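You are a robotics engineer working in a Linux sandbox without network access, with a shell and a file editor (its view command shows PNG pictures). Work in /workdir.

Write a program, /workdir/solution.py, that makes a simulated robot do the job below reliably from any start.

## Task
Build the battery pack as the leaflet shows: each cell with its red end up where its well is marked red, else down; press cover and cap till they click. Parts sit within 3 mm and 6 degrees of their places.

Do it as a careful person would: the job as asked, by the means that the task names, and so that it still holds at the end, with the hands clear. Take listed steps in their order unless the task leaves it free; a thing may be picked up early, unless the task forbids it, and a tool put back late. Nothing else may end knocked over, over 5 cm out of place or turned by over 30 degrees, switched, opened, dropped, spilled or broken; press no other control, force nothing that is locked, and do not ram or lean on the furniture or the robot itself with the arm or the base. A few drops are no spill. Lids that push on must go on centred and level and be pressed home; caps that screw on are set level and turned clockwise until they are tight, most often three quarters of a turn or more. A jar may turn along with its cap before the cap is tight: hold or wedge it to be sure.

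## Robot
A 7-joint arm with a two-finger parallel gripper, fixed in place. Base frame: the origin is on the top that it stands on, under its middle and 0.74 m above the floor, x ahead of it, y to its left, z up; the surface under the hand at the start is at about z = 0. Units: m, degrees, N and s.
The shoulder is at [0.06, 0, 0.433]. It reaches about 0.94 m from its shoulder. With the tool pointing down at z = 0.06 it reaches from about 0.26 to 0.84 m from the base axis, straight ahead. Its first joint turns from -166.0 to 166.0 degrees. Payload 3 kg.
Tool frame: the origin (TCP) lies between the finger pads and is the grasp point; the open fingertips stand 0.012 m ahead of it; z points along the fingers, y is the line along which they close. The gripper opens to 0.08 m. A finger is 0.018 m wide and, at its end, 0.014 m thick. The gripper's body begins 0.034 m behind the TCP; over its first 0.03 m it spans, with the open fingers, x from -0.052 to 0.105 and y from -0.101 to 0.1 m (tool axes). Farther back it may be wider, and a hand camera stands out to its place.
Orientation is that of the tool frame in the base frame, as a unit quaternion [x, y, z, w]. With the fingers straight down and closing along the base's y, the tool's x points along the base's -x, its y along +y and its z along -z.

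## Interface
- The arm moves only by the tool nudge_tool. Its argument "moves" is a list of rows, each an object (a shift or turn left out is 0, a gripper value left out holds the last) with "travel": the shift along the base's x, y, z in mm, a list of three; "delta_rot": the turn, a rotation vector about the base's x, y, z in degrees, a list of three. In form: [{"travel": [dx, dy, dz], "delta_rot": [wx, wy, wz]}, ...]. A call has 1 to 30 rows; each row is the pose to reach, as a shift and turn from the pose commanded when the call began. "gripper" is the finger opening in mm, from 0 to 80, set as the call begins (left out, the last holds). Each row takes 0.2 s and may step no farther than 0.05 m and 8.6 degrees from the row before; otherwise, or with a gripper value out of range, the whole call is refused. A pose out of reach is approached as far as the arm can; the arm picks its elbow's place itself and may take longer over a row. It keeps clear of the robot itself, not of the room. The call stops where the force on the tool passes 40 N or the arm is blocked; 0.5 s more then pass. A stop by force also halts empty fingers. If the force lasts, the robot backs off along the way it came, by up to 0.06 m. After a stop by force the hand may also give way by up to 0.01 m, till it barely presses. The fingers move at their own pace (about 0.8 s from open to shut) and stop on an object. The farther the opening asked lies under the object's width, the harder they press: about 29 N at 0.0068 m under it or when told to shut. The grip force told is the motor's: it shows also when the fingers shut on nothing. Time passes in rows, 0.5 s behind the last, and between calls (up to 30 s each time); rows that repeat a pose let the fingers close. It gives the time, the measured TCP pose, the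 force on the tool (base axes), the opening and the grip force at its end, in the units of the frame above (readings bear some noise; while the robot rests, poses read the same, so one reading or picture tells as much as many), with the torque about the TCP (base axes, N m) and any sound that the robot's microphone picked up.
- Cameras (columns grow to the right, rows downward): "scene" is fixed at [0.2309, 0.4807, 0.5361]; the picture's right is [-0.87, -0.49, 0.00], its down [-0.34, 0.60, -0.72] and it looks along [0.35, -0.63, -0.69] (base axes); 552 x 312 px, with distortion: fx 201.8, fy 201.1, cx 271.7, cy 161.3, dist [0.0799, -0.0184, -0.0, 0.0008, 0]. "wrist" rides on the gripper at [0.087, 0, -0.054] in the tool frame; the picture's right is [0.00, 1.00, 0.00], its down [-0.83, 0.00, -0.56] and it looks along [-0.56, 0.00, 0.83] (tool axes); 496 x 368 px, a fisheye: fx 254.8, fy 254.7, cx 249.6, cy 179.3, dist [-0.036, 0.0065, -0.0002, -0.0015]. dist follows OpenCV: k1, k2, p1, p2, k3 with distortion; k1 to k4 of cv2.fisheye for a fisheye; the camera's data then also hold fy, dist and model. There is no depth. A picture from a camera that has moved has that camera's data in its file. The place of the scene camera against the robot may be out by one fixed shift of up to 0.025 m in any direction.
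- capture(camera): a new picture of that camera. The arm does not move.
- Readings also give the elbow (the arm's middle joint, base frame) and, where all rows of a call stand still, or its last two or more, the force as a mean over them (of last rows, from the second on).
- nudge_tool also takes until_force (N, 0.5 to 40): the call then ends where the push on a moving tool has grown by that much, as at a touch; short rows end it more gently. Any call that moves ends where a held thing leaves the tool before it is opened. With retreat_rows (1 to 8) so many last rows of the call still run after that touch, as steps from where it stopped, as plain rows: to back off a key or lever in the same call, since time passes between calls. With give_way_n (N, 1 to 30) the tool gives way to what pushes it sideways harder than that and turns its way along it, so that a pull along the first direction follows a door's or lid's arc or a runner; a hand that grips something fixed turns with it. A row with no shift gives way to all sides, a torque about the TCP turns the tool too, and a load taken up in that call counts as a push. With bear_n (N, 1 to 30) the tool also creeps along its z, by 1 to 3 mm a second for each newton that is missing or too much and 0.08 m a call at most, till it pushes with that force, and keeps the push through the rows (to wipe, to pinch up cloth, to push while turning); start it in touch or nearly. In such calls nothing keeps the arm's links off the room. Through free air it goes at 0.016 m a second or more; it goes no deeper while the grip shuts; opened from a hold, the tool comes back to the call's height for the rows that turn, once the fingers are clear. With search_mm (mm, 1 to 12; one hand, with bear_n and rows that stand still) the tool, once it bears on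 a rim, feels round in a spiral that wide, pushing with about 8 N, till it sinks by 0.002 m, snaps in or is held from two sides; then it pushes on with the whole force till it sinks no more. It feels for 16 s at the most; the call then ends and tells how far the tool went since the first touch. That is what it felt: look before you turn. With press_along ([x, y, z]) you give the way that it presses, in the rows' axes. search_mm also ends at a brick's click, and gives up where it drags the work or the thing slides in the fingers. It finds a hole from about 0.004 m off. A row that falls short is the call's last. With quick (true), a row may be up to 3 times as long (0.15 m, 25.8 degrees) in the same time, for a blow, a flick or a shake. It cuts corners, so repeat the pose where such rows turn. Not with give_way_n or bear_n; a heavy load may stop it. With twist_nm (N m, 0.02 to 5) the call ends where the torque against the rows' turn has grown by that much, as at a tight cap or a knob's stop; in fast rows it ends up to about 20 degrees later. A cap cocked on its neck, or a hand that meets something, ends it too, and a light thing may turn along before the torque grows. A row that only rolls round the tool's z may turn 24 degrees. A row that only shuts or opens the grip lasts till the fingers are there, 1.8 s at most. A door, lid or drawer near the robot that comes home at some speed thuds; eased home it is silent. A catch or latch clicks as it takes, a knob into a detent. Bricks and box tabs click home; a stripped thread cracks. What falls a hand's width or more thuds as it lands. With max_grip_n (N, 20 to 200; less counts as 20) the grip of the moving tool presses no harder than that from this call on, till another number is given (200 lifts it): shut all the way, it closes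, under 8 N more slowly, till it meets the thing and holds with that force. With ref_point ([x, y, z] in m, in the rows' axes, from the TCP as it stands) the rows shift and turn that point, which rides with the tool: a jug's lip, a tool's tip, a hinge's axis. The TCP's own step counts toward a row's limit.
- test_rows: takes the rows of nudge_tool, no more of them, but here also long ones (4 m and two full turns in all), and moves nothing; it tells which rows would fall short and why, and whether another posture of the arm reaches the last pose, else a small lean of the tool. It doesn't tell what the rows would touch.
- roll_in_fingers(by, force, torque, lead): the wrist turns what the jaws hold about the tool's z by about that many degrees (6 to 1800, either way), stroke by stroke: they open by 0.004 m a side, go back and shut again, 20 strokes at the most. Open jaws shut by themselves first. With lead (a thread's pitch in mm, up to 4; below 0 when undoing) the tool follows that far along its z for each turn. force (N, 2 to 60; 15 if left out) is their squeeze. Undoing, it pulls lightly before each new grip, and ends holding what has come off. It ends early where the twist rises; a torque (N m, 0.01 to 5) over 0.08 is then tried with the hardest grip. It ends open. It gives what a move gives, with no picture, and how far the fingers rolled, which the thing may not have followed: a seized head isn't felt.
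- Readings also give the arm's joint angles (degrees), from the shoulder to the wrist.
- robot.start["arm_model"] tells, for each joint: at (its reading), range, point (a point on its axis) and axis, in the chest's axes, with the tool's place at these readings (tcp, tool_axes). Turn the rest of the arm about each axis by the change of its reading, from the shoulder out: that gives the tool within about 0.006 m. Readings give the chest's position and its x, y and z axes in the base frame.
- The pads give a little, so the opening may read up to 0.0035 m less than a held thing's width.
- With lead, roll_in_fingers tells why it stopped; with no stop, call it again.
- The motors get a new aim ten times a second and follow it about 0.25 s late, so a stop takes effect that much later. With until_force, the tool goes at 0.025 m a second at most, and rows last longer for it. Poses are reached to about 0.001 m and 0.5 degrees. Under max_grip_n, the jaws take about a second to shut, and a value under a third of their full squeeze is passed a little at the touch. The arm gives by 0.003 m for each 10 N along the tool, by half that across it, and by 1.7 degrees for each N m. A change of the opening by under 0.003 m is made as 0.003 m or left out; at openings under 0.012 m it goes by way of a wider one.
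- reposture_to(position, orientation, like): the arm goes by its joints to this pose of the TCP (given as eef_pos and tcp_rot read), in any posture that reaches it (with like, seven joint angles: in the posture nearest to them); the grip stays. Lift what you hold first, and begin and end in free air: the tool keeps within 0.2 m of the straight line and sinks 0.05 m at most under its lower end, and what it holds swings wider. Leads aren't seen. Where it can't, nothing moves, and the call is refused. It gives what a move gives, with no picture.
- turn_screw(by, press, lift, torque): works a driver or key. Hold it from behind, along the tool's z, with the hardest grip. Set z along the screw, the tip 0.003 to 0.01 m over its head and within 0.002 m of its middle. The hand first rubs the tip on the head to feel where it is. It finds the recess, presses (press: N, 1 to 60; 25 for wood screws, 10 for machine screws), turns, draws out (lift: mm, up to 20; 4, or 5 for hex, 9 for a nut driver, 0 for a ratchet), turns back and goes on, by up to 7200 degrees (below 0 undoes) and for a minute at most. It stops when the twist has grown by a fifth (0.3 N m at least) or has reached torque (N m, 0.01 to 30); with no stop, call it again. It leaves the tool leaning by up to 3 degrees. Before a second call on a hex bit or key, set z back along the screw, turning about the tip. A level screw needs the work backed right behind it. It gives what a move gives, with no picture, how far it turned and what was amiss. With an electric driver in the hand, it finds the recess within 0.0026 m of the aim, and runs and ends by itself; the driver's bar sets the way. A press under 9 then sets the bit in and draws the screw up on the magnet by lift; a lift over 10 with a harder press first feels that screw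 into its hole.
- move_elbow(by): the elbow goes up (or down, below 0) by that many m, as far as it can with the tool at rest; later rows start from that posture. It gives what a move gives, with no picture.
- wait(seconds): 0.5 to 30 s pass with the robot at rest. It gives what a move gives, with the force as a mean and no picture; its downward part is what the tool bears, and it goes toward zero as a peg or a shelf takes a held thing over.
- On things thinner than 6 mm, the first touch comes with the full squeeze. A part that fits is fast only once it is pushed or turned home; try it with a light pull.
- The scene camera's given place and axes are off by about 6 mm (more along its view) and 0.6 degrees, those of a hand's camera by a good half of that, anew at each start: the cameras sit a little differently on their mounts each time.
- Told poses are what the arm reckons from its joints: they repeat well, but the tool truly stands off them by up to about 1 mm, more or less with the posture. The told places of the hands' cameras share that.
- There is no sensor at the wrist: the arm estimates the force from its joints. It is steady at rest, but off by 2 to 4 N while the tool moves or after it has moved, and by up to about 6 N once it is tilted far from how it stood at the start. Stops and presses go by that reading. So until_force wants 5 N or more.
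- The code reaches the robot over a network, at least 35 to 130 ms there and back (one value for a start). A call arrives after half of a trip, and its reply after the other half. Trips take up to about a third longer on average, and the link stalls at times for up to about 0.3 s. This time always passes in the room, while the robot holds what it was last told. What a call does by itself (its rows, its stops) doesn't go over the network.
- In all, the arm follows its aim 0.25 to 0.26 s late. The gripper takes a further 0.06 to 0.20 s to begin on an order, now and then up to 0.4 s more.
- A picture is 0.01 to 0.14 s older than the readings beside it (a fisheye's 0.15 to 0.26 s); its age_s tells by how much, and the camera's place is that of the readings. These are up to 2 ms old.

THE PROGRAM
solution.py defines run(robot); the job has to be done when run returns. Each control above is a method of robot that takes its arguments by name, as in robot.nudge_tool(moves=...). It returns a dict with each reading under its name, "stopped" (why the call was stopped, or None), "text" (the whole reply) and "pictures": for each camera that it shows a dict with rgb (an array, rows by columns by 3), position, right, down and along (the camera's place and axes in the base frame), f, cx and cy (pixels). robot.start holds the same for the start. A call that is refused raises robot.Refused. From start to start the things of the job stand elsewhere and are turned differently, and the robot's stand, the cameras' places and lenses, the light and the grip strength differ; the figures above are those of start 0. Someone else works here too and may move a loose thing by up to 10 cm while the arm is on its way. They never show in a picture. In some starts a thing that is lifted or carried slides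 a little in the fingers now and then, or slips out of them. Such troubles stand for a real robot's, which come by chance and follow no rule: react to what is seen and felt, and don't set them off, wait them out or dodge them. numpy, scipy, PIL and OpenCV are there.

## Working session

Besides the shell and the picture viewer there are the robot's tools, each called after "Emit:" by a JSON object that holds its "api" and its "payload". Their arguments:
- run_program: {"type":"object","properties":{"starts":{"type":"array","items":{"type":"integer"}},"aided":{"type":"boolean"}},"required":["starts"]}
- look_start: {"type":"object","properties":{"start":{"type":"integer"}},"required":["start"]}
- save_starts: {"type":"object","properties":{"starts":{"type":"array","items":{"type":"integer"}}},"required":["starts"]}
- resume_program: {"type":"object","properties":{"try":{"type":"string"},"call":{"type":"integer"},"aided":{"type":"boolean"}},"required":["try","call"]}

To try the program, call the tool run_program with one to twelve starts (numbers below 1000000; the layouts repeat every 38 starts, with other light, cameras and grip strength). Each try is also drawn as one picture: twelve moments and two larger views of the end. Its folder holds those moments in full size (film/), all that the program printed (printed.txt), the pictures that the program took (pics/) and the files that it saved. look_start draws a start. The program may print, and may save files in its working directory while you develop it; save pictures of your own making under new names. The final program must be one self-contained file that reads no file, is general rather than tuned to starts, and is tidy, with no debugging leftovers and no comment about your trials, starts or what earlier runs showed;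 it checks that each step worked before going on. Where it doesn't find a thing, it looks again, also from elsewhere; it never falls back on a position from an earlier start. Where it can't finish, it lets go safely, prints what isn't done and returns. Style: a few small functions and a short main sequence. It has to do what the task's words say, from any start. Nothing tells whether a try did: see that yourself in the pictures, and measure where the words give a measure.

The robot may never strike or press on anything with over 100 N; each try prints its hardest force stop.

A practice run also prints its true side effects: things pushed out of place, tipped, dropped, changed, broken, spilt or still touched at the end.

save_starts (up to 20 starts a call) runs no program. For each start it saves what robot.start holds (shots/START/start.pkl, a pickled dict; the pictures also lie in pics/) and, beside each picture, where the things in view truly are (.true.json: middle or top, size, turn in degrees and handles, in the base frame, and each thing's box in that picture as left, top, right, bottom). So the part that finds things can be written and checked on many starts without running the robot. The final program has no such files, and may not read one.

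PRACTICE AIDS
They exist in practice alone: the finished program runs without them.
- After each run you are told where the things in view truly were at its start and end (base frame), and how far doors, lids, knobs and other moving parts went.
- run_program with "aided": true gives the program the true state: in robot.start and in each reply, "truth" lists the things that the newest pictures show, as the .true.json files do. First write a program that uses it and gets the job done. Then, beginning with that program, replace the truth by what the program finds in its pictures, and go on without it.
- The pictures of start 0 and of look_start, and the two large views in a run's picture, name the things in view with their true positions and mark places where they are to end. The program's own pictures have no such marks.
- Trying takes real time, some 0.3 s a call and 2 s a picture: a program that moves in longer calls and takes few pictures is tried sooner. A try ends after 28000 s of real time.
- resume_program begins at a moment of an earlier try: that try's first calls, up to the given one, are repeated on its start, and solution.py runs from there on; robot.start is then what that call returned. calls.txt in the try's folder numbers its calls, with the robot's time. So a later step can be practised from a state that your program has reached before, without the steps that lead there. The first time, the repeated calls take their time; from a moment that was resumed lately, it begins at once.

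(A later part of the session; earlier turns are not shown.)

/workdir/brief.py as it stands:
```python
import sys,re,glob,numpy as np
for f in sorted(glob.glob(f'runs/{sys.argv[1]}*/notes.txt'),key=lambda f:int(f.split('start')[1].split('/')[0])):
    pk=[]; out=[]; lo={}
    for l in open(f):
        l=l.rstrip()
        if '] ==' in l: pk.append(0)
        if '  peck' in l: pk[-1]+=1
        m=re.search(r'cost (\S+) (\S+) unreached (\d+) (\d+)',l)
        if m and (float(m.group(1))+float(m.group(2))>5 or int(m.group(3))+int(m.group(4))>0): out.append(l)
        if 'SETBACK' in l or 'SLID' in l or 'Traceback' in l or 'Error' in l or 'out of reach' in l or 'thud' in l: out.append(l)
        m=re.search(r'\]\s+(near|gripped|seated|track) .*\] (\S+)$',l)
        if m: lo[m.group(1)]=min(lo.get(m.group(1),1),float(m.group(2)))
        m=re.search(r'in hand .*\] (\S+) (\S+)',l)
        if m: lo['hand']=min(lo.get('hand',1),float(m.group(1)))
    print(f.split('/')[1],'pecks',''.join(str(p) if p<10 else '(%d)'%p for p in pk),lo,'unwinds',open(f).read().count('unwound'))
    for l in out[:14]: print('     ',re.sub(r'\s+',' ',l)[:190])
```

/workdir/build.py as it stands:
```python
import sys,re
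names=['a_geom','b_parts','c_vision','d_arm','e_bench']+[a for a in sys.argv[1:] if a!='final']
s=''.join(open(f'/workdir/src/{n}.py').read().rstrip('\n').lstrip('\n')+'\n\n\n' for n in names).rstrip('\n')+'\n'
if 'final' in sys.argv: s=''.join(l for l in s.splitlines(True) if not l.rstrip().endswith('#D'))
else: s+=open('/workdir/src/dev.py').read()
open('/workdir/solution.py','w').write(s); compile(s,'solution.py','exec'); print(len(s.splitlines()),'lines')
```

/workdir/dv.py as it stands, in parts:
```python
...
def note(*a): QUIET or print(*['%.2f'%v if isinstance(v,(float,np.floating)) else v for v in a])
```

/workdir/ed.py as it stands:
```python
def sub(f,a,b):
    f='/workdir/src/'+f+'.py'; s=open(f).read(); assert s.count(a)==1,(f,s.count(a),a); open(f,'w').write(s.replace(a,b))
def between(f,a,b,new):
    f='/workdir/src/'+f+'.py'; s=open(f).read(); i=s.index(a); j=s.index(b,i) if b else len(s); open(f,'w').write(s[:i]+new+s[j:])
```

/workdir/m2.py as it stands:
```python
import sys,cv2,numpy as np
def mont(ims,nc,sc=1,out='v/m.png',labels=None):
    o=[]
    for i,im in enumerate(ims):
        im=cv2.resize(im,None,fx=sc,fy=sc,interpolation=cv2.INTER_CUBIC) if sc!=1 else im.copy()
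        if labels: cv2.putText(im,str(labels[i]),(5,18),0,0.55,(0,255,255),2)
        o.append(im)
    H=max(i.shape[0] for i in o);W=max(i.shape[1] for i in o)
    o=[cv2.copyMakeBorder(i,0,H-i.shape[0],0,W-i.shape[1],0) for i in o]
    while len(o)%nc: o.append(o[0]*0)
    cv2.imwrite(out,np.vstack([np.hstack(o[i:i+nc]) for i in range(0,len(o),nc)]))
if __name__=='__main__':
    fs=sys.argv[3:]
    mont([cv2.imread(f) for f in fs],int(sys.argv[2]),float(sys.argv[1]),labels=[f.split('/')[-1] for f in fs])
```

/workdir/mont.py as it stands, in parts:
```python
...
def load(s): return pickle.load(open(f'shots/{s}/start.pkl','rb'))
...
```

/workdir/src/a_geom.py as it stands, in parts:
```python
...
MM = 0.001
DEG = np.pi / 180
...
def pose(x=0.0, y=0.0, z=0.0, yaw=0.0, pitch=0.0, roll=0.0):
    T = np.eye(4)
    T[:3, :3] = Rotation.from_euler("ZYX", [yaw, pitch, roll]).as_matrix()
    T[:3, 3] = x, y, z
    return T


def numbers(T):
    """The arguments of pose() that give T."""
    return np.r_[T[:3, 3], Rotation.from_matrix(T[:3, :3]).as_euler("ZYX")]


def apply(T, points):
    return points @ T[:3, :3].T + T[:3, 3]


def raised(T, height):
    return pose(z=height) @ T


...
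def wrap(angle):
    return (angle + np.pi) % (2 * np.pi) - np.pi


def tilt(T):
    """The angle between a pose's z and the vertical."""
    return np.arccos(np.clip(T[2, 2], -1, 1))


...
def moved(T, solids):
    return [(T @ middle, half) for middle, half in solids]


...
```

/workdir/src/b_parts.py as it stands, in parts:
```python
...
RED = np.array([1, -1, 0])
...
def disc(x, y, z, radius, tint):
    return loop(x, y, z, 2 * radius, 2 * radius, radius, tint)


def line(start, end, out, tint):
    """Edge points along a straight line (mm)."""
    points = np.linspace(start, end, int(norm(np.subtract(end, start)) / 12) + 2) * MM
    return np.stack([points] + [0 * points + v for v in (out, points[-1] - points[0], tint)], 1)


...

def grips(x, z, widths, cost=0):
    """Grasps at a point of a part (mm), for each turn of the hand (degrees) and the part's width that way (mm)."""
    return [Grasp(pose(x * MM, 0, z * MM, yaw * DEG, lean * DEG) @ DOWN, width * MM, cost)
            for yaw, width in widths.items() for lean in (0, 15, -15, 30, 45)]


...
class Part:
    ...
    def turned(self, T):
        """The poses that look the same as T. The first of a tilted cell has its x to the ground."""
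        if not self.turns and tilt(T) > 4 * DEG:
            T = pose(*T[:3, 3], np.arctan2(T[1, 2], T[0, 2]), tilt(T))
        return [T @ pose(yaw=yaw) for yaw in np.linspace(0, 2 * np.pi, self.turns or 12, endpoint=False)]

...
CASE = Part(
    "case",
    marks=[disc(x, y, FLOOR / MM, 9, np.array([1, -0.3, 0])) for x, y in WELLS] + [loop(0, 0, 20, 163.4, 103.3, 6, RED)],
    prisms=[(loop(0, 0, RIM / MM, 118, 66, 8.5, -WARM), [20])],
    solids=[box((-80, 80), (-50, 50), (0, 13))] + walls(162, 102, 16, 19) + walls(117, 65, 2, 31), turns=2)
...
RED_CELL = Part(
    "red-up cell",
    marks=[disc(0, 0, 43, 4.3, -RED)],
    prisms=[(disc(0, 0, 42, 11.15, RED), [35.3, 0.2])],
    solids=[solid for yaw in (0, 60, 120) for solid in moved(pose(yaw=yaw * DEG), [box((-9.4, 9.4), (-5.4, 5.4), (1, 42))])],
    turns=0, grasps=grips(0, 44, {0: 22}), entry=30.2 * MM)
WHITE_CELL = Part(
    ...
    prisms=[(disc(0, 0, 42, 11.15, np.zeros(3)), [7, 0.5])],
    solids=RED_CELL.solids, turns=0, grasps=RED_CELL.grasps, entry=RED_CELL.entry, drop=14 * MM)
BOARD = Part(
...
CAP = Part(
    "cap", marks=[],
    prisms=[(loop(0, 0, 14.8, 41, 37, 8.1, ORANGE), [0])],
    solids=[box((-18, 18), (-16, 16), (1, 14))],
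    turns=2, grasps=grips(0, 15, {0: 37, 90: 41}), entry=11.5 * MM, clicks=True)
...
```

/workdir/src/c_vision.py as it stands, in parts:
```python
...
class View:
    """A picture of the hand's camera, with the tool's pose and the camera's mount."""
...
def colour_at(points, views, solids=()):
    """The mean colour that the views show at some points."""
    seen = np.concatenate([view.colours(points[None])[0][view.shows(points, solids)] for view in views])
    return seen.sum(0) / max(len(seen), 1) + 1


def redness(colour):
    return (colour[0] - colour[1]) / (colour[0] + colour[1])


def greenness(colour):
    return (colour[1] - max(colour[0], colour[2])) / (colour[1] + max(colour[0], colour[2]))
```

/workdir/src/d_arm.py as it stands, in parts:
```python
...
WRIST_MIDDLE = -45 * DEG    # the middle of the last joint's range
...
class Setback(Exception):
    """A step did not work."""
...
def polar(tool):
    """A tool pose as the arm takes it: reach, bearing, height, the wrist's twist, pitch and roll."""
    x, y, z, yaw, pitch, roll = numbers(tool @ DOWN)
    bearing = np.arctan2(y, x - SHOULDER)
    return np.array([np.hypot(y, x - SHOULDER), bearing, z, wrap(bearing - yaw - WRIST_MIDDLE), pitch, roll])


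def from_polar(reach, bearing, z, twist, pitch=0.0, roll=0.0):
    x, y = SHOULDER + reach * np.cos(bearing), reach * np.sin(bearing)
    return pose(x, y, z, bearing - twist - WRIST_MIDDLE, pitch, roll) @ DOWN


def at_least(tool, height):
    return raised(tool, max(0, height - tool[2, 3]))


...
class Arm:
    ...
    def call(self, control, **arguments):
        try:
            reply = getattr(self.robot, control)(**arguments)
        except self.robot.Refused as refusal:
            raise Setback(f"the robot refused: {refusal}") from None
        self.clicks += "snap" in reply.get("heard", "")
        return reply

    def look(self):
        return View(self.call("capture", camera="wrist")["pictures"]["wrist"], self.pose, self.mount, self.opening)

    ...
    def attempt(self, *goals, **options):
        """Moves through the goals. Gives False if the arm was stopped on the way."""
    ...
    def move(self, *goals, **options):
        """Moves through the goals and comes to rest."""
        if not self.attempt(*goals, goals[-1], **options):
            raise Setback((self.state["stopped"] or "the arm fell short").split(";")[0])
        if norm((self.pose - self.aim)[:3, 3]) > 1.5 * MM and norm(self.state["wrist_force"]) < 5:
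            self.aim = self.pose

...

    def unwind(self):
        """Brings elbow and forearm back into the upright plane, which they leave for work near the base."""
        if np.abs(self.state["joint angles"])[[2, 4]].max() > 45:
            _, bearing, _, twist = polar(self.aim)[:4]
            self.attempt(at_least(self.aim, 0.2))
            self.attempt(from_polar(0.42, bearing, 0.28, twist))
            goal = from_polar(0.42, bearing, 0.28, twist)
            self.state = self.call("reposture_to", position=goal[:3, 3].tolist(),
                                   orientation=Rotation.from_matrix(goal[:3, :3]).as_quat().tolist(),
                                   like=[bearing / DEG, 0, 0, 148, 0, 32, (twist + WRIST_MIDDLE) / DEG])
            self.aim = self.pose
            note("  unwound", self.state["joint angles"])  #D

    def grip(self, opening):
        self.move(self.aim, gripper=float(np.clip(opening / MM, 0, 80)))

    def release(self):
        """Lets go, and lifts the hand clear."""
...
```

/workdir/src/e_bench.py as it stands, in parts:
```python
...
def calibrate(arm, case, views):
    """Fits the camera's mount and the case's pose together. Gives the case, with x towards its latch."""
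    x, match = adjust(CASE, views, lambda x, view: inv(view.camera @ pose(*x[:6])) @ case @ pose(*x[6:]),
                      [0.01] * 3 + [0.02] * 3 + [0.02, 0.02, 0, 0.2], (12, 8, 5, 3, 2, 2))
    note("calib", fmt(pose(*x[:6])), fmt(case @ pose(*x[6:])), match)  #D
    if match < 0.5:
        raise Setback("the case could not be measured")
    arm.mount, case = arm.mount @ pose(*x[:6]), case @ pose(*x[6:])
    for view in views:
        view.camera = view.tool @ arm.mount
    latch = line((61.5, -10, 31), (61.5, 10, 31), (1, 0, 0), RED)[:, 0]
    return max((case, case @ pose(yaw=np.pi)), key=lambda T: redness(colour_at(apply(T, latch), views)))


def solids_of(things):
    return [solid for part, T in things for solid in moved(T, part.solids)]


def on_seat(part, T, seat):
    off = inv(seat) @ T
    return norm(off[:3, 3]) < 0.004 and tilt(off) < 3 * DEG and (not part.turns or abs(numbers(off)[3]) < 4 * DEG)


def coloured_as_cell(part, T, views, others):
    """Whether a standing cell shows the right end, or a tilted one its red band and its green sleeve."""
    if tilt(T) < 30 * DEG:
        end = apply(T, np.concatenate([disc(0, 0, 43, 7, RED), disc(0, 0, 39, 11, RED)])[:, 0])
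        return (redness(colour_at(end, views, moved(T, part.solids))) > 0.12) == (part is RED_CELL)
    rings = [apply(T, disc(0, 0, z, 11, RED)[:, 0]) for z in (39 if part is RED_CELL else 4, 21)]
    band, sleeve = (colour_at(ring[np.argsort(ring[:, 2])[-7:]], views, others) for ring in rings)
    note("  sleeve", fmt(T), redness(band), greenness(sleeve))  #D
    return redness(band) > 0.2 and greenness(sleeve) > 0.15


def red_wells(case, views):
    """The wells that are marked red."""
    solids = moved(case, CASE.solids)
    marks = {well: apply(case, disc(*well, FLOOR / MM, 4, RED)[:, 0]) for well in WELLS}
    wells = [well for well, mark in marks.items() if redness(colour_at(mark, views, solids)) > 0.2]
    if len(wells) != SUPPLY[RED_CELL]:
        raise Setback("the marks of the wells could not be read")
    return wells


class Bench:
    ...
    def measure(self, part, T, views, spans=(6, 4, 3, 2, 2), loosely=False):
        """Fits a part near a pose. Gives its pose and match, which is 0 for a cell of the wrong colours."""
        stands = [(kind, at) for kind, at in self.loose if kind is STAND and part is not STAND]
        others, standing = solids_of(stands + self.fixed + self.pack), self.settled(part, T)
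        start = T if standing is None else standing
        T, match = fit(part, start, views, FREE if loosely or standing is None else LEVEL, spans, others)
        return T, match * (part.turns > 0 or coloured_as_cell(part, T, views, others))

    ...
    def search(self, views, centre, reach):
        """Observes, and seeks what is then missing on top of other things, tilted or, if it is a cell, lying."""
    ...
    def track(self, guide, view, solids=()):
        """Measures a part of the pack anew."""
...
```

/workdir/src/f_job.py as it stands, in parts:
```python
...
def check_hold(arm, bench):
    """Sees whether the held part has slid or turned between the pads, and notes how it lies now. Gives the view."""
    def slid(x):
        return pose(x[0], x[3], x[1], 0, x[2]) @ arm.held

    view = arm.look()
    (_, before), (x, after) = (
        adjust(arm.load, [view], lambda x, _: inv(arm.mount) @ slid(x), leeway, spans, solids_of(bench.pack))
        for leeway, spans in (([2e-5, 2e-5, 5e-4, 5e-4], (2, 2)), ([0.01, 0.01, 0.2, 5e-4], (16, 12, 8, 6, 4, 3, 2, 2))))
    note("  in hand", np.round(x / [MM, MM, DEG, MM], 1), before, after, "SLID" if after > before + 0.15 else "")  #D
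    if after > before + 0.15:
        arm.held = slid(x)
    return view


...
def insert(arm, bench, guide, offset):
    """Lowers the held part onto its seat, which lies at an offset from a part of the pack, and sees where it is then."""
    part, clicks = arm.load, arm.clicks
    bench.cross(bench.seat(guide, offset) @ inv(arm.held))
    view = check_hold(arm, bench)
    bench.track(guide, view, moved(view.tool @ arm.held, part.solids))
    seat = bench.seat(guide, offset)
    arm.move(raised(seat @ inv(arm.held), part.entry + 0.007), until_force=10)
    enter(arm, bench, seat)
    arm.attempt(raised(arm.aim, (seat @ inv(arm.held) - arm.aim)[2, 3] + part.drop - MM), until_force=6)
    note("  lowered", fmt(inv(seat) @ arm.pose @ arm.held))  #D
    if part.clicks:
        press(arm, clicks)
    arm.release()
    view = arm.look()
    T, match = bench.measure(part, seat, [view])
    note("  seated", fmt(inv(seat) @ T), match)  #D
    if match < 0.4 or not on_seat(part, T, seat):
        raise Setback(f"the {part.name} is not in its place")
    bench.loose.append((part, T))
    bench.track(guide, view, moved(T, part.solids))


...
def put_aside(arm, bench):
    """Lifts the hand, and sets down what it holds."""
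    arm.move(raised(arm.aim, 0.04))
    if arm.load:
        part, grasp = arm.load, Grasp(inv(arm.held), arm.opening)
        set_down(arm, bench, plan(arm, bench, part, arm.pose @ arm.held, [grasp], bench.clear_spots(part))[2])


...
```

View /workdir/v/m.png

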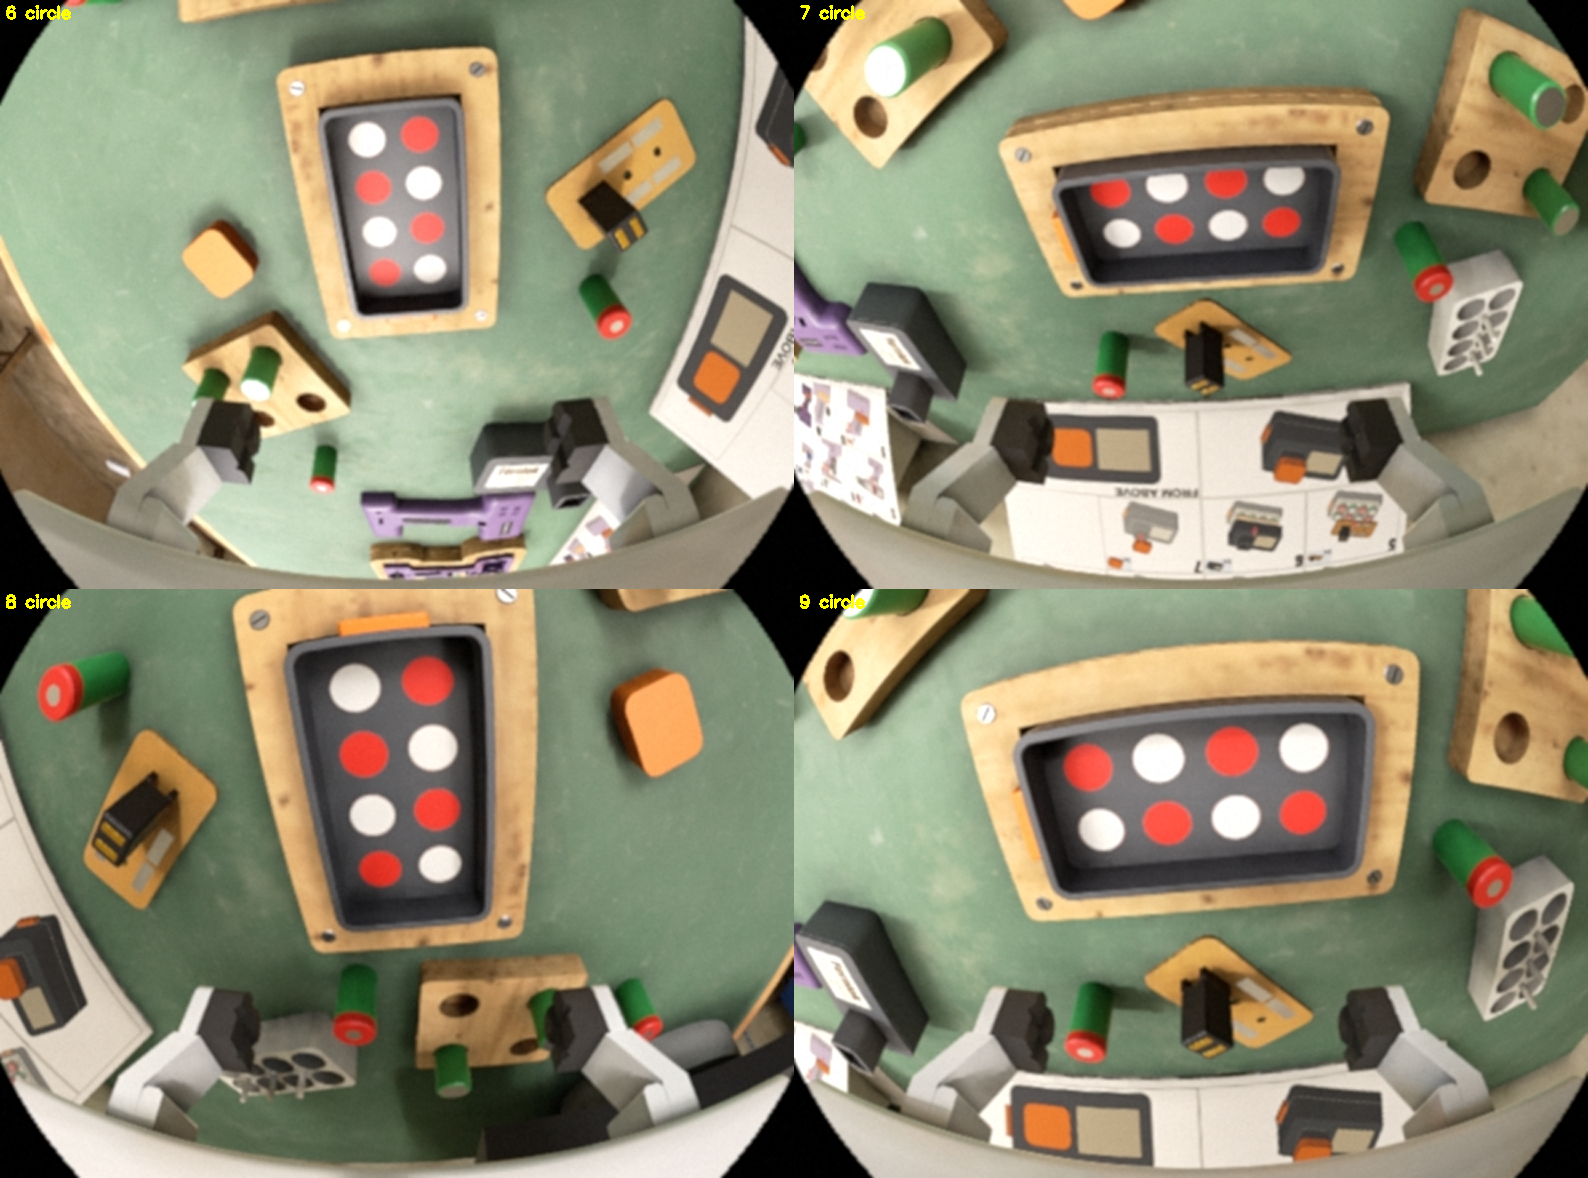

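```bash
cd /workdir; cat > t22.py <<'E'
from dv import *
import re,glob
QUIET=True
R={}
for f in sorted(glob.glob('runs/0[12]*/notes.txt')):
    run=f.split('/')[1]; txt=open(f).read(); m=re.search(r'\[(\d+)\] calib (\[.*?\]) (\[.*?\])',txt)
    if not m or run[:3] in('014','015','016','017','019') : continue
    try: L=pickle.load(open(f'runs/{run}/log.pkl','rb'))
    except Exception: continue
    i=int(m.group(1))
    if len(L)<=i: continue
    V=[View(e[1],e[2],L[i][4],e[3]) for e in L[i-8:i]]
    n=eval(m.group(3)); case=pose(*np.array(n[:3])*MM,n[3]*DEG)
    yaw=[t['yaw'] for e in L[:i] for t in e[5] or [] if t['name']=='battery case']
    if not yaw: continue
    if abs(wrap(numbers(case)[3]-yaw[0]*DEG))>1: case=case@pose(yaw=np.pi)
    R[run]=(V,case)
pickle.dump(R,open('v/cal.pkl','wb'))
print(len(R))
for x,z in ((61.5,31),(61,31),(61.5,29),(62,29),(61,29),(62,27),(61,27),(62.5,25)):
  P=line((x,-10,z),(x,10,z),(1,0,0),RED)[:,0]
  for vs,nm in ((slice(0,8),'all'),(slice(4,8),'close')):
    o=[]
    for run,(V,case) in R.items():
        a,b=(colour_at(apply(T,P),V[vs],moved(case,CASE.solids)) for T in (case,case@pose(yaw=np.pi)))
        o.append((redness(a)-redness(b),(a[0]-a[1])/(b[0]-b[1]),(a[0]-a[2])/(b[0]-b[2])))
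    o=np.array(o); print(x,z,nm,'min',o.min(0).round(2),'med',np.median(o,0).round(2))
E
python t22.py; for f in runs/02[01]*/notes.txt; do echo -n "$f "; awk '/== cover/{c=1} c&&/lowered/{printf " | %s%s%s", $3,$4,$5} c&&/bear_n/{printf " %s%s", $5, (/snap/?"*":"")} c&&/snap/&&!/bear_n/{printf " early*"} c&&/seated/{printf " seat%s%s%s %s",$3,$4,$5,$NF}' $f | cut -c1-200; echo; done | grep -v '^$'
```

```text
38
61.5 31 all min [-0.    1.8   1.95] med [0.05 2.78 2.39]
61.5 31 close min [0.01 1.59 1.72] med [0.06 2.51 2.14]
61 31 all min [0.   1.9  2.03] med [0.05 2.9  2.49]
61 31 close min [0.01 1.68 1.77] med [0.06 2.62 2.22]
61.5 29 all min [0.   1.89 1.87] med [0.05 2.75 2.34]
61.5 29 close min [0.01 1.59 1.61] med [0.06 2.52 2.12]
62 29 all min [-0.   1.8  1.8] med [0.05 2.64 2.25]
62 29 close min [0.01 1.57 1.61] med [0.06 2.48 2.11]
61 29 all min [0.01 1.95 1.93] med [0.05 2.87 2.45]
61 29 close min [0.01 1.6  1.6 ] med [0.05 2.54 2.11]
62 27 all min [0.   1.68 1.57] med [0.05 2.57 2.17]
62 27 close min [-0.02  1.22  1.16] med [0.04 2.07 1.75]
61 27 all min [0.03 2.2  2.07] med [0.08 3.24 2.87]
61 27 close min [-0.    1.52  1.44] med [0.07 2.59 2.22]
62.5 25 all min [0.02 1.52 1.39] med [0.07 2.51 2.14]
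62.5 25 close min [-0.01  1.18  1.07] med [0.05 1.97 1.65]
runs/020_start11/notes.txt  | [0.2,1.0,1.4, 12,* seat[0.2,0.9,0.0, 0.71 early* | [0.8,-0.1,-0.2, seat[-0.2,-0.3,-0.6, 0.93
runs/020_start12/notes.txt  | [0.4,1.3,1.3, 12,* seat[0.6,1.1,0.4, 0.76 | [0.2,0.5,0.8, 12,* seat[0.5,0.5,-0.7, 0.96
runs/020_start13/notes.txt  | [1.8,1.0,0.7, 12,* seat[-0.3,1.4,0.1, 0.62
runs/020_start9/notes.txt  | [-0.2,0.2,1.7, 12,* seat[-0.6,1.1,0.5, 0.77 early* | [-0.0,0.4,-0.2, seat[-0.3,0.2,0.2, 0.96
runs/021_start13/notes.txt 
runs/021_start14/notes.txt  | [0.5,1.5,1.4, 12, 20,* seat[0.9,0.9,0.3, 0.73 | [0.3,1.0,0.8, 12,* seat[-0.0,0.8,-0.1, 0.93
runs/021_start15/notes.txt  | [-0.4,0.8,1.7, 12, 20,* seat[-0.1,1.0,0.4, 0.85 | [0.1,1.1,1.1, 12,* seat[-0.7,0.1,0.3, 0.96
runs/021_start16/notes.txt  | [0.2,0.9,1.5, 12, 20,* seat[-0.2,1.1,0.2, 0.55 | [0.2,-0.1,1.3, 12,* seat[0.1,0.4,-0.2, 0.95
runs/021_start17/notes.txt  | [-0.4,0.6,1.4, 12, 20,* seat[-0.1,1.1,0.0, 0.79 | [0.2,0.8,0.9, 12,* seat[0.2,-0.1,0.0, 0.98
runs/021_start18/notes.txt  early* | [0.0,0.2,1.0, seat[0.1,0.7,0.6, 0.75 | [0.5,0.4,1.0, 12,* seat[0.7,0.4,2.0, 0.89
runs/021_start19/notes.txt  | [0.2,0.8,1.6, 12,* seat[0.1,1.0,0.2, 0.84 | [0.1,0.5,0.8, 12,* seat[0.2,-0.2,0.9, 0.96
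runs/021_start20/notes.txt  | [0.0,0.7,1.7, 12, 20, 30, 30, | [0.6,0.7,2.7, 12, 20,* seat[-0.3,0.6,0.4, 0.75 | [0.3,-0.3,1.1, 12,* seat[0.4,-0.6,1.3, 0.84
runs/021_start21/notes.txt  | [-0.2,-1.0,1.3, 12, 20, 30, 30, | [0.3,-0.6,1.2, 12, 20, 30, 30, | [-0.6,-1.4,0.9, 12, 20, 30, 30, | [-0.4,-1.3,1.4, 12, 20, 30, 30, | [0.6,-0.3,1.2, 12, 20, 30, 30, | [0.3,-0.8,1.2, 12, 20, 30, 30
runs/021_start22/notes.txt  | [-0.3,0.9,1.5, 12,* seat[-0.7,1.2,0.4, 0.82 | [-0.6,0.3,1.5, 12,* seat[-0.0,-0.3,0.2, 0.96
```

```bash
cd /workdir; python - <<'E'
from ed import *
between('e_bench','    latch = line((61.5','def solids_of','''    latch, solids = line((61, -10, 28), (61, 10, 28), (1, 0, 0), RED)[:, 0], moved(case, CASE.solids)
    return max(CASE.turned(case), key=lambda T: colour_at(apply(T, latch), views, solids) @ RED)


''')
between('e_bench','def coloured_as_cell','def red_wells','''def colours_agree(part, T, views, others):
    """Whether a cap shows orange, a standing cell the right end, and a tilted one its red band and green sleeve."""
    if part is CAP:
        red, _, blue = colour_at(apply(T, disc(0, 0, 14.8, 10, RED)[:, 0]), views)
        return red > 1.3 * blue
    if part.turns:
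        return True
    if tilt(T) < 30 * DEG:
        end = apply(T, np.concatenate([disc(0, 0, 43, 7, RED), disc(0, 0, 39, 11, RED)])[:, 0])
        return (redness(colour_at(end, views, moved(T, part.solids))) > 0.12) == (part is RED_CELL)
    rings = [apply(T, disc(0, 0, z, 11, RED)[:, 0]) for z in (39 if part is RED_CELL else 4, 21)]
    band, sleeve = (colour_at(ring[np.argsort(ring[:, 2])[-7:]], views, others) for ring in rings)
    return redness(band) > 0.2 and greenness(sleeve) > 0.15


''')
sub('e_bench','match * (part.turns > 0 or coloured_as_cell(part, T, views, others))','match * colours_agree(part, T, views, others)')
sub('e_bench','which is 0 for a cell of the wrong colours','which is 0 if its colours are wrong')
sub('b_parts','entry=30.2 * MM)','entry=30.2 * MM, drop=14 * MM)')
sub('b_parts','entry=RED_CELL.entry, drop=14 * MM)','entry=RED_CELL.entry, drop=RED_CELL.drop)')
between('d_arm','    def unwind','    def grip','''    def unwind(self):
        """Takes the hand away from the base, and the elbow back into the upright plane, which it leaves for work there."""
        reach, bearing = polar(self.aim)[:2]
        wound, goal = np.abs(self.state["joint angles"])[[2, 4]].max() > 45, from_polar(0.42, bearing, 0.28, 0)
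        if wound or reach < 0.28:
            self.attempt(at_least(self.aim, 0.2))
            self.attempt(from_polar(0.42, bearing, 0.28, polar(self.aim)[3]), goal)
        if wound:
            note("  unwinding", self.state["joint angles"])  #D
            with contextlib.suppress(Setback):
                self.state = self.call("reposture_to", position=goal[:3, 3].tolist(),
                                       orientation=Rotation.from_matrix(goal[:3, :3]).as_quat().tolist(),
                                       like=[bearing / DEG, 0, 0, 148, 0, 32, WRIST_MIDDLE / DEG])
                self.aim = self.pose
                note("  unwound", self.state["joint angles"])  #D

''')
sub('f_job','''    if match < 0.4 or not on_seat(part, T, seat):
        raise Setback(f"the {part.name} is not in its place")
    bench.loose.append((part, T))
    bench.track(guide, view, moved(T, part.solids))
''','''    seen = match > 0.4 and on_seat(part, T, seat)
    if not seen and not part.clicks:
        raise Setback(f"the {part.name} is not in its place")
    bench.loose.append((part, T if seen else seat))
''')
sub('f_job','''    view = arm.look()
    T, match = bench.measure(part, seat, [view])
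''','''    T, match = bench.measure(part, seat, [arm.look()])
''')
sub('f_job','''    arm.move(raised(arm.aim, 0.04))
    if arm.load:''','''    arm.attempt(raised(arm.aim, 0.04))
    if arm.load:''')
E
python build.py f_job; grep -h "track spacer" runs/021_start22/notes.txt runs/021_start19/notes.txt | cut -c1-70 | paste - - 
```

```text
1085 lines
[19]   track spacer [0.9, 0.2, 14.3, -0.3] 0.98	[20]   track spacer [1.0, -0.2, 14.3, -0.1] 0.85
[24]   track spacer [1.0, -0.1, 14.3, -0.1] 0.95	[25]   track spacer [1.1, -1.1, 14.3, -0.1] 0.89
[29]   track spacer [1.1, -0.9, 14.3, 0.0] 0.95	[30]   track spacer [1.2, -1.3, 14.3, -0.0] 0.86
[34]   track spacer [1.4, -1.5, 14.3, -0.1] 0.92	[35]   track spacer [1.8, -2.0, 14.3, -0.1] 0.90
[39]   track spacer [1.5, -1.7, 14.3, -0.1] 0.82	[40]   track spacer [1.0, -2.0, 14.3, -0.0] 0.66
[44]   track spacer [1.1, -2.1, 14.3, 0.0] 0.83	[45]   track spacer [1.2, -1.9, 14.3, 0.1] 0.73
[49]   track spacer [1.3, -1.8, 14.3, 0.1] 0.82	[50]   track spacer [1.3, -2.0, 14.3, 0.1] 0.76
[54]   track spacer [1.2, -1.9, 14.3, 0.1] 0.77	[55]   track spacer [1.1, -1.9, 14.3, 0.1] 0.60
[59]   track spacer [1.2, -1.9, 14.3, 0.2] 0.72	[61]   track spacer [1.5, -2.0, 14.3, 0.2] 0.73
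[65]   track spacer [1.4, -1.9, 14.3, 0.2] 0.79	[67]   track spacer [1.4, -1.9, 14.3, 0.2] 0.00
[19]   track spacer [-0.2, -0.3, 14.3, 0.0] 0.98	[20]   track spacer [-0.2, -1.0, 14.3, 0.0] 0.94
[24]   track spacer [0.2, -1.0, 14.3, 0.1] 0.93	[25]   track spacer [0.2, -1.9, 14.3, 0.1] 0.86
[29]   track spacer [0.5, -1.9, 14.3, 0.1] 0.92	[30]   track spacer [0.7, -1.8, 14.3, 0.2] 0.87
[34]   track spacer [1.0, -2.1, 14.3, 0.2] 0.92	[35]   track spacer [1.2, -2.1, 14.3, 0.1] 0.92
[39]   track spacer [0.7, -2.0, 14.3, 0.1] 0.77	[40]   track spacer [0.1, -2.0, 14.3, 0.2] 0.79
[44]   track spacer [0.4, -2.0, 14.3, 0.2] 0.79	[45]   track spacer [0.6, -2.0, 14.3, 0.2] 0.73
[49]   track spacer [0.7, -2.1, 14.3, 0.2] 0.77	[50]   track spacer [1.0, -2.0, 14.3, 0.2] 0.67
[54]   track spacer [0.9, -2.1, 14.3, 0.2] 0.74	[55]   track spacer [1.0, -2.1, 14.3, 0.2] 0.62
[59]   track spacer [0.9, -2.0, 14.3, 0.2] 0.42	[61]   track spacer [1.1, -1.7, 14.3, 0.2] 0.62
[65]   track spacer [1.1, -1.7, 14.3, 0.2] 0.20	[67]   track spacer [1.1, -1.7, 14.3, 0.2] 0.00
```

```bash
cd /workdir; python - <<'E'
from ed import *
sub('f_job','''    T, match = bench.measure(part, seat, [arm.look()])
''','''    view = arm.look()
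    T, match = bench.measure(part, seat, [view])
''')
sub('f_job','''    bench.loose.append((part, T if seen else seat))
''','''    bench.loose.append((part, T if seen else seat))
    bench.track(guide, view, moved(seat, part.solids))
''')
E
python build.py f_job; sed -i "s/ or 'SLID' in l//; s/(near|gripped|seated|track)/(near|gripped|seated)/" brief.py
```

```text
1087 lines
```

Emit:
{"api": "run_program", "payload": {"starts": [21,18,23,24,25,26,27,28,29,30], "aided": true}}

```text
start 21: the program ran to its end; ended at 356 s after 298 calls; force stops 0; side effects: none; picture: runs/022_start21/film.png
truly, at the start (base frame, m): cell spacer middle [0.162, 0.362, 0.026], turned 107.0 degrees; battery cell middle [0.194, 0.102, 0.022], turned 103.0 degrees; battery cell middle [0.17, 0.234, 0.027], turned 174.0 degrees; battery cell middle [0.239, 0.287, 0.022], turned 62.0 degrees; battery cell middle [0.218, 0.175, 0.027], turned 174.0 degrees; battery cell middle [0.479, 0.096, 0.027], turned -157.0 degrees; battery cell middle [0.601, 0.155, 0.022], turned -177.0 degrees; battery cell middle [0.458, 0.146, 0.027], turned -157.0 degrees; battery cell middle [0.432, 0.375, 0.022], turned 178.0 degrees; link board middle [0.351, 0.387, 0.023], turned -52.0 degrees; battery cover middle [0.612, 0.354, 0.036], turned 78.0 degrees; terminal cap middle [0.383, 0.135, 0.008], turned 27.0 degrees; battery pack leaflet middle [0.382, 0.575, 0.133], turned -1.0 degrees; battery case middle [0.363, 0.25, 0.021], turned 0.0 degrees; cell stand middle [0.194, 0.205, 0.009], turned -6.0 degrees
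truly, at the end (base frame, m): battery cover middle [0.361, 0.249, 0.068], turned 0.0 degrees; terminal cap middle [0.387, 0.249, 0.1], turned 0.0 degrees; battery case middle [0.363, 0.249, 0.021], turned 0.0 degrees; cell stand middle [0.494, 0.131, 0.009], turned 23.0 degrees; cell stand middle [0.194, 0.205, 0.009], turned -6.0 degrees; battery pack leaflet middle [0.382, 0.575, 0.133], turned -1.0 degrees; upper drill shell middle [0.753, 0.27, 0.015], turned 0.0 degrees
The battery pack is built.

start 18: the program ran to its end; ended at 391 s after 313 calls; force stops 0; side effects: none; picture: runs/022_start18/film.png
truly, at the start (base frame, m): cell spacer middle [0.196, 0.329, 0.026], turned 29.0 degrees; battery cell middle [0.241, -0.001, 0.022], turned 100.0 degrees; battery cell middle [0.167, 0.194, 0.027], turned -160.0 degrees; battery cell middle [0.33, 0.308, 0.022], turned 22.0 degrees; battery cell middle [0.236, 0.162, 0.027], turned -160.0 degrees; battery cell middle [0.554, 0.21, 0.027], turned 175.0 degrees; battery cell middle [0.702, 0.195, 0.022], turned 163.0 degrees; battery cell middle [0.559, 0.264, 0.027], turned 175.0 degrees; battery cell middle [0.619, 0.342, 0.022], turned -3.0 degrees; link board middle [0.453, 0.335, 0.023], turned 134.0 degrees; battery cover middle [0.381, -0.01, 0.036], turned -27.0 degrees; terminal cap middle [0.088, 0.248, 0.008], turned 179.0 degrees; battery pack leaflet middle [0.375, 0.517, 0.133], turned -3.0 degrees; battery case middle [0.413, 0.2, 0.021], turned 0.0 degrees; cell stand middle [0.202, 0.178, 0.009], turned 20.0 degrees
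truly, at the end (base frame, m): battery cover middle [0.411, 0.2, 0.068], turned -1.0 degrees; terminal cap middle [0.437, 0.2, 0.1], turned -179.0 degrees; battery case middle [0.413, 0.2, 0.021], turned 0.0 degrees; cell stand middle [0.583, 0.234, 0.009], turned -5.0 degrees; cell stand middle [0.202, 0.178, 0.009], turned 20.0 degrees; battery pack leaflet middle [0.375, 0.517, 0.133], turned -3.0 degrees; upper drill shell middle [0.803, 0.22, 0.015], turned 0.0 degrees
The battery pack is built.

start 23: the program ran to its end; ended at 372 s after 284 calls; force stops 0; side effects: none; picture: runs/022_start23/film.png
truly, at the start (base frame, m): cell spacer middle [0.164, 0.465, 0.026], turned 94.0 degrees; battery cell middle [0.314, 0.031, 0.022], turned -38.0 degrees; battery cell middle [0.174, 0.264, 0.027], turned 171.0 degrees; battery cell middle [0.511, 0.338, 0.022], turned 83.0 degrees; battery cell middle [0.218, 0.202, 0.027], turned 171.0 degrees; battery cell middle [0.525, 0.145, 0.027], turned 151.0 degrees; battery cell middle [0.678, 0.185, 0.022], turned 135.0 degrees; battery cell middle [0.552, 0.192, 0.027], turned 151.0 degrees; battery cell middle [0.683, 0.234, 0.022], turned -42.0 degrees; link board middle [0.304, 0.374, 0.023], turned 26.0 degrees; battery cover middle [0.631, 0.349, 0.036], turned -148.0 degrees; terminal cap middle [0.001, 0.275, 0.008], turned -48.0 degrees; cell stand middle [0.562, 0.155, 0.009], turned -29.0 degrees; battery case middle [0.413, 0.25, 0.021], turned 0.0 degrees; cell stand middle [0.196, 0.233, 0.009], turned -9.0 degrees
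truly, at the end (base frame, m): battery cover middle [0.41, 0.249, 0.068], turned 0.0 degrees; terminal cap middle [0.436, 0.249, 0.1], turned 0.0 degrees; battery case middle [0.412, 0.249, 0.021], turned 0.0 degrees; cell stand middle [0.562, 0.155, 0.009], turned -29.0 degrees; cell stand middle [0.196, 0.233, 0.009], turned -9.0 degrees; battery pack leaflet middle [0.43, 0.569, 0.133], turned 1.0 degrees; upper drill shell middle [0.803, 0.271, 0.015], turned 0.0 degrees
The battery pack is built.

start 24: the program ran to its end; ended at 351 s after 283 calls; force stops 0; side effects: none; picture: runs/022_start24/film.png
truly, at the start (base frame, m): cell spacer middle [0.238, 0.401, 0.026], turned 72.0 degrees; battery cell middle [-0.004, 0.267, 0.022], turned 126.0 degrees; battery cell middle [0.037, 0.334, 0.027], turned -109.0 degrees; battery cell middle [0.011, 0.495, 0.022], turned 87.0 degrees; battery cell middle [0.106, 0.367, 0.027], turned -109.0 degrees; battery cell middle [0.298, 0.538, 0.027], turned -133.0 degrees; battery cell middle [0.381, 0.67, 0.022], turned 152.0 degrees; battery cell middle [0.259, 0.575, 0.027], turned -133.0 degrees; battery cell middle [0.25, 0.661, 0.022], turned -16.0 degrees; link board middle [0.083, 0.642, 0.023], turned 134.0 degrees; battery cover middle [0.19, 0.734, 0.036], turned -54.0 degrees; terminal cap middle [-0.191, 0.352, 0.008], turned 45.0 degrees; cell stand middle [0.071, 0.35, 0.009], turned 71.0 degrees; battery case middle [0.15, 0.504, 0.021], turned 45.0 degrees; cell stand middle [0.297, 0.576, 0.009], turned 47.0 degrees; battery pack leaflet middle [-0.081, 0.731, 0.133], turned 45.0 degrees
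truly, at the end (base frame, m): battery cover middle [0.149, 0.502, 0.068], turned 45.0 degrees; terminal cap middle [0.168, 0.521, 0.1], turned 45.0 degrees; battery case middle [0.151, 0.504, 0.021], turned 45.0 degrees; cell stand middle [0.297, 0.576, 0.009], turned 47.0 degrees; cell stand middle [0.071, 0.35, 0.009], turned 71.0 degrees; battery pack leaflet middle [-0.081, 0.731, 0.133], turned 45.0 degrees; upper drill shell middle [0.412, 0.795, 0.015], turned 45.0 degrees
The battery pack is built.

start 25: the program ran to its end; ended at 356 s after 280 calls; force stops 0; side effects: none; picture: runs/022_start25/film.png
truly, at the start (base frame, m): cell spacer middle [0.053, 0.341, 0.026], turned -36.0 degrees; battery cell middle [0.304, 0.013, 0.022], turned 132.0 degrees; battery cell middle [0.191, 0.289, 0.027], turned 176.0 degrees; battery cell middle [0.348, 0.392, 0.022], turned -37.0 degrees; battery cell middle [0.241, 0.23, 0.027], turned 176.0 degrees; battery cell middle [0.545, 0.179, 0.027], turned 177.0 degrees; battery cell middle [0.514, 0.025, 0.022], turned -8.0 degrees; battery cell middle [0.547, 0.233, 0.027], turned 177.0 degrees; battery cell middle [0.597, 0.281, 0.022], turned 40.0 degrees; link board middle [0.43, 0.149, 0.023], turned -171.0 degrees; battery cover middle [0.62, 0.376, 0.036], turned -41.0 degrees; terminal cap middle [0.221, 0.416, 0.008], turned 179.0 degrees; cell stand middle [0.216, 0.259, 0.009], turned -4.0 degrees; battery pack leaflet middle [0.41, 0.574, 0.133], turned -2.0 degrees; battery case middle [0.413, 0.25, 0.021], turned 0.0 degrees
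truly, at the end (base frame, m): battery cover middle [0.411, 0.249, 0.068], turned 0.0 degrees; terminal cap middle [0.437, 0.249, 0.1], turned 179.0 degrees; battery case middle [0.413, 0.249, 0.021], turned 0.0 degrees; cell stand middle [0.573, 0.204, 0.009], turned -3.0 degrees; cell stand middle [0.216, 0.259, 0.009], turned -4.0 degrees; battery pack leaflet middle [0.41, 0.574, 0.133], turned -2.0 degrees; upper drill shell middle [0.803, 0.27, 0.015], turned 0.0 degrees
The battery pack is built.

start 26: the program ran to its end; ended at 354 s after 283 calls; force stops 0; side effects: none; picture: runs/022_start26/film.png
truly, at the start (base frame, m): cell spacer middle [0.198, 0.325, 0.026], turned -44.0 degrees; battery cell middle [0.263, 0.138, 0.027], turned 180.0 degrees; battery cell middle [0.263, 0.192, 0.027], turned 180.0 degrees; battery cell middle [0.345, 0.305, 0.022], turned -62.0 degrees; battery cell middle [0.317, 0.138, 0.027], turned 180.0 degrees; battery cell middle [0.603, 0.138, 0.027], turned 180.0 degrees; battery cell middle [0.702, 0.252, 0.022], turned -78.0 degrees; battery cell middle [0.603, 0.192, 0.027], turned 180.0 degrees; battery cell middle [0.492, 0.107, 0.022], turned 163.0 degrees; link board middle [0.313, -0.016, 0.023], turned -59.0 degrees; battery cover middle [0.513, -0.017, 0.036], turned -170.0 degrees; terminal cap middle [0.432, 0.104, 0.008], turned -31.0 degrees; battery case middle [0.463, 0.2, 0.021], turned 0.0 degrees; cell stand middle [0.63, 0.165, 0.009], turned 0.0 degrees; cell stand middle [0.29, 0.165, 0.009], turned 0.0 degrees; battery pack leaflet middle [0.376, 0.515, 0.133], turned 1.0 degrees
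truly, at the end (base frame, m): battery cover middle [0.461, 0.199, 0.068], turned 0.0 degrees; terminal cap middle [0.487, 0.199, 0.1], turned 1.0 degrees; battery case middle [0.463, 0.199, 0.021], turned 0.0 degrees; cell stand middle [0.629, 0.165, 0.009], turned 0.0 degrees; cell stand middle [0.29, 0.165, 0.009], turned 0.0 degrees; battery pack leaflet middle [0.376, 0.515, 0.133], turned 1.0 degrees; upper drill shell middle [0.853, 0.22, 0.015], turned 0.0 degrees
The battery pack is built.

start 27: the program ran to its end; ended at 432 s after 327 calls; force stops 0; side effects: none; picture: runs/022_start27/film.png
truly, at the start (base frame, m): cell spacer middle [0.373, 0.314, 0.026], turned 135.0 degrees; battery cell middle [0.264, 0.133, 0.027], turned -161.0 degrees; battery cell middle [0.246, 0.185, 0.027], turned -161.0 degrees; battery cell middle [0.489, 0.357, 0.022], turned -99.0 degrees; battery cell middle [0.315, 0.151, 0.027], turned -161.0 degrees; battery cell middle [0.6, 0.037, 0.027], turned 176.0 degrees; battery cell middle [0.593, 0.167, 0.022], turned 23.0 degrees; battery cell middle [0.604, 0.091, 0.027], turned 176.0 degrees; battery cell middle [0.743, 0.204, 0.022], turned 36.0 degrees; link board middle [0.4, -0.007, 0.023], turned -159.0 degrees; battery cover middle [0.551, 0.29, 0.036], turned 175.0 degrees; terminal cap middle [0.157, 0.256, 0.008], turned 44.0 degrees; battery pack leaflet middle [0.495, 0.498, 0.133], turned -2.0 degrees; battery case middle [0.463, 0.2, 0.021], turned 0.0 degrees; cell stand middle [0.281, 0.168, 0.009], turned 19.0 degrees; cell stand middle [0.629, 0.062, 0.009], turned -4.0 degrees
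truly, at the end (base frame, m): battery cover middle [0.461, 0.199, 0.068], turned 0.0 degrees; terminal cap middle [0.487, 0.199, 0.1], turned 0.0 degrees; battery case middle [0.463, 0.199, 0.021], turned 0.0 degrees; cell stand middle [0.629, 0.062, 0.009], turned -4.0 degrees; cell stand middle [0.281, 0.168, 0.009], turned 19.0 degrees; battery pack leaflet middle [0.495, 0.498, 0.133], turned -2.0 degrees; upper drill shell middle [0.853, 0.22, 0.015], turned 0.0 degrees
Trying again, as the arm fell short.
Trying again, as the hand met something over the cap.
The battery pack is built.

start 28: the program ran to its end; ended at 461 s after 344 calls; force stops 0; side effects: none; picture: runs/022_start28/film.png
truly, at the start (base frame, m): cell spacer middle [0.249, 0.388, 0.026], turned -70.0 degrees; battery cell middle [0.182, 0.195, 0.027], turned -166.0 degrees; battery cell middle [0.169, 0.247, 0.027], turned -166.0 degrees; battery cell middle [0.362, 0.143, 0.022], turned -32.0 degrees; battery cell middle [0.234, 0.207, 0.027], turned -166.0 degrees; battery cell middle [0.446, 0.096, 0.027], turned 145.0 degrees; battery cell middle [0.602, 0.061, 0.022], turned 167.0 degrees; battery cell middle [0.476, 0.141, 0.027], turned 145.0 degrees; battery cell middle [0.679, 0.224, 0.022], turned -166.0 degrees; link board middle [0.397, 0.388, 0.023], turned -133.0 degrees; battery cover middle [0.608, 0.37, 0.036], turned 41.0 degrees; terminal cap middle [0.263, 0.081, 0.008], turned 108.0 degrees; cell stand middle [0.483, 0.103, 0.009], turned -35.0 degrees; battery case middle [0.413, 0.25, 0.021], turned 0.0 degrees
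truly, at the end (base frame, m): battery cover middle [0.411, 0.249, 0.068], turned 0.0 degrees; terminal cap middle [0.437, 0.249, 0.1], turned 180.0 degrees; battery case middle [0.413, 0.249, 0.021], turned 0.0 degrees; cell stand middle [0.483, 0.103, 0.009], turned -34.0 degrees; cell stand middle [0.202, 0.227, 0.009], turned 14.0 degrees; battery pack leaflet middle [0.41, 0.574, 0.133], turned 0.0 degrees; upper drill shell middle [0.803, 0.27, 0.015], turned 0.0 degrees
Trying again, as the spacer slipped from the fingers.
Trying again, as the arm fell short.
Trying again, as the arm fell short.
The battery pack is built.

start 29: the program ran to its end; ended at 371 s after 282 calls; force stops 0; side effects: none; picture: runs/022_start29/film.png
truly, at the start (base frame, m): cell spacer middle [0.479, 0.044, 0.026], turned -102.0 degrees; battery cell middle [0.241, 0.175, 0.027], turned -142.0 degrees; battery cell middle [0.208, 0.218, 0.027], turned -142.0 degrees; battery cell middle [0.287, 0.354, 0.022], turned -90.0 degrees; battery cell middle [0.284, 0.209, 0.027], turned -142.0 degrees; battery cell middle [0.604, 0.15, 0.027], turned -180.0 degrees; battery cell middle [0.604, -0.005, 0.022], turned 8.0 degrees; battery cell middle [0.604, 0.204, 0.027], turned -180.0 degrees; battery cell middle [0.619, 0.08, 0.022], turned -88.0 degrees; link board middle [0.386, 0.329, 0.023], turned 108.0 degrees; battery cover middle [0.609, 0.323, 0.036], turned 83.0 degrees; terminal cap middle [0.216, 0.409, 0.008], turned 139.0 degrees; battery case middle [0.463, 0.2, 0.021], turned 0.0 degrees; cell stand middle [0.631, 0.177, 0.009], turned 0.0 degrees; cell stand middle [0.246, 0.213, 0.009], turned 38.0 degrees
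truly, at the end (base frame, m): battery cover middle [0.461, 0.199, 0.068], turned 0.0 degrees; terminal cap middle [0.487, 0.199, 0.1], turned 180.0 degrees; battery case middle [0.463, 0.199, 0.021], turned 0.0 degrees; cell stand middle [0.631, 0.177, 0.009], turned 1.0 degrees; cell stand middle [0.246, 0.213, 0.009], turned 38.0 degrees; battery pack leaflet middle [0.559, 0.509, 0.133], turned 1.0 degrees; upper drill shell middle [0.853, 0.22, 0.015], turned 0.0 degrees
The battery pack is built.

start 30: the program ran to its end; ended at 333 s after 282 calls; force stops 0; side effects: none; picture: runs/022_start30/film.png
truly, at the start (base frame, m): cell spacer middle [0.489, 0.068, 0.026], turned 54.0 degrees; battery cell middle [0.353, 0.056, 0.022], turned -167.0 degrees; battery cell middle [0.254, 0.279, 0.027], turned 159.0 degrees; battery cell middle [0.332, 0.336, 0.022], turned -175.0 degrees; battery cell middle [0.285, 0.209, 0.027], turned 159.0 degrees; battery cell middle [0.607, 0.055, 0.027], turned -170.0 degrees; battery cell middle [0.655, 0.198, 0.022], turned 103.0 degrees; battery cell middle [0.598, 0.108, 0.027], turned -170.0 degrees; battery cell middle [0.697, 0.323, 0.022], turned 82.0 degrees; link board middle [0.46, 0.333, 0.023], turned -80.0 degrees; battery cover middle [0.584, 0.313, 0.036], turned 0.0 degrees; terminal cap middle [0.154, 0.233, 0.008], turned 137.0 degrees; cell stand middle [0.629, 0.086, 0.009], turned 10.0 degrees; battery case middle [0.463, 0.2, 0.021], turned 0.0 degrees
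truly, at the end (base frame, m): battery cover middle [0.461, 0.199, 0.068], turned 0.0 degrees; terminal cap middle [0.487, 0.199, 0.1], turned -180.0 degrees; battery case middle [0.463, 0.199, 0.021], turned 0.0 degrees; cell stand middle [0.629, 0.086, 0.009], turned 10.0 degrees; cell stand middle [0.269, 0.244, 0.009], turned -21.0 degrees; battery pack leaflet middle [0.409, 0.521, 0.133], turned 1.0 degrees; upper drill shell middle [0.853, 0.221, 0.015], turned 0.0 degrees
The battery pack is built.
```

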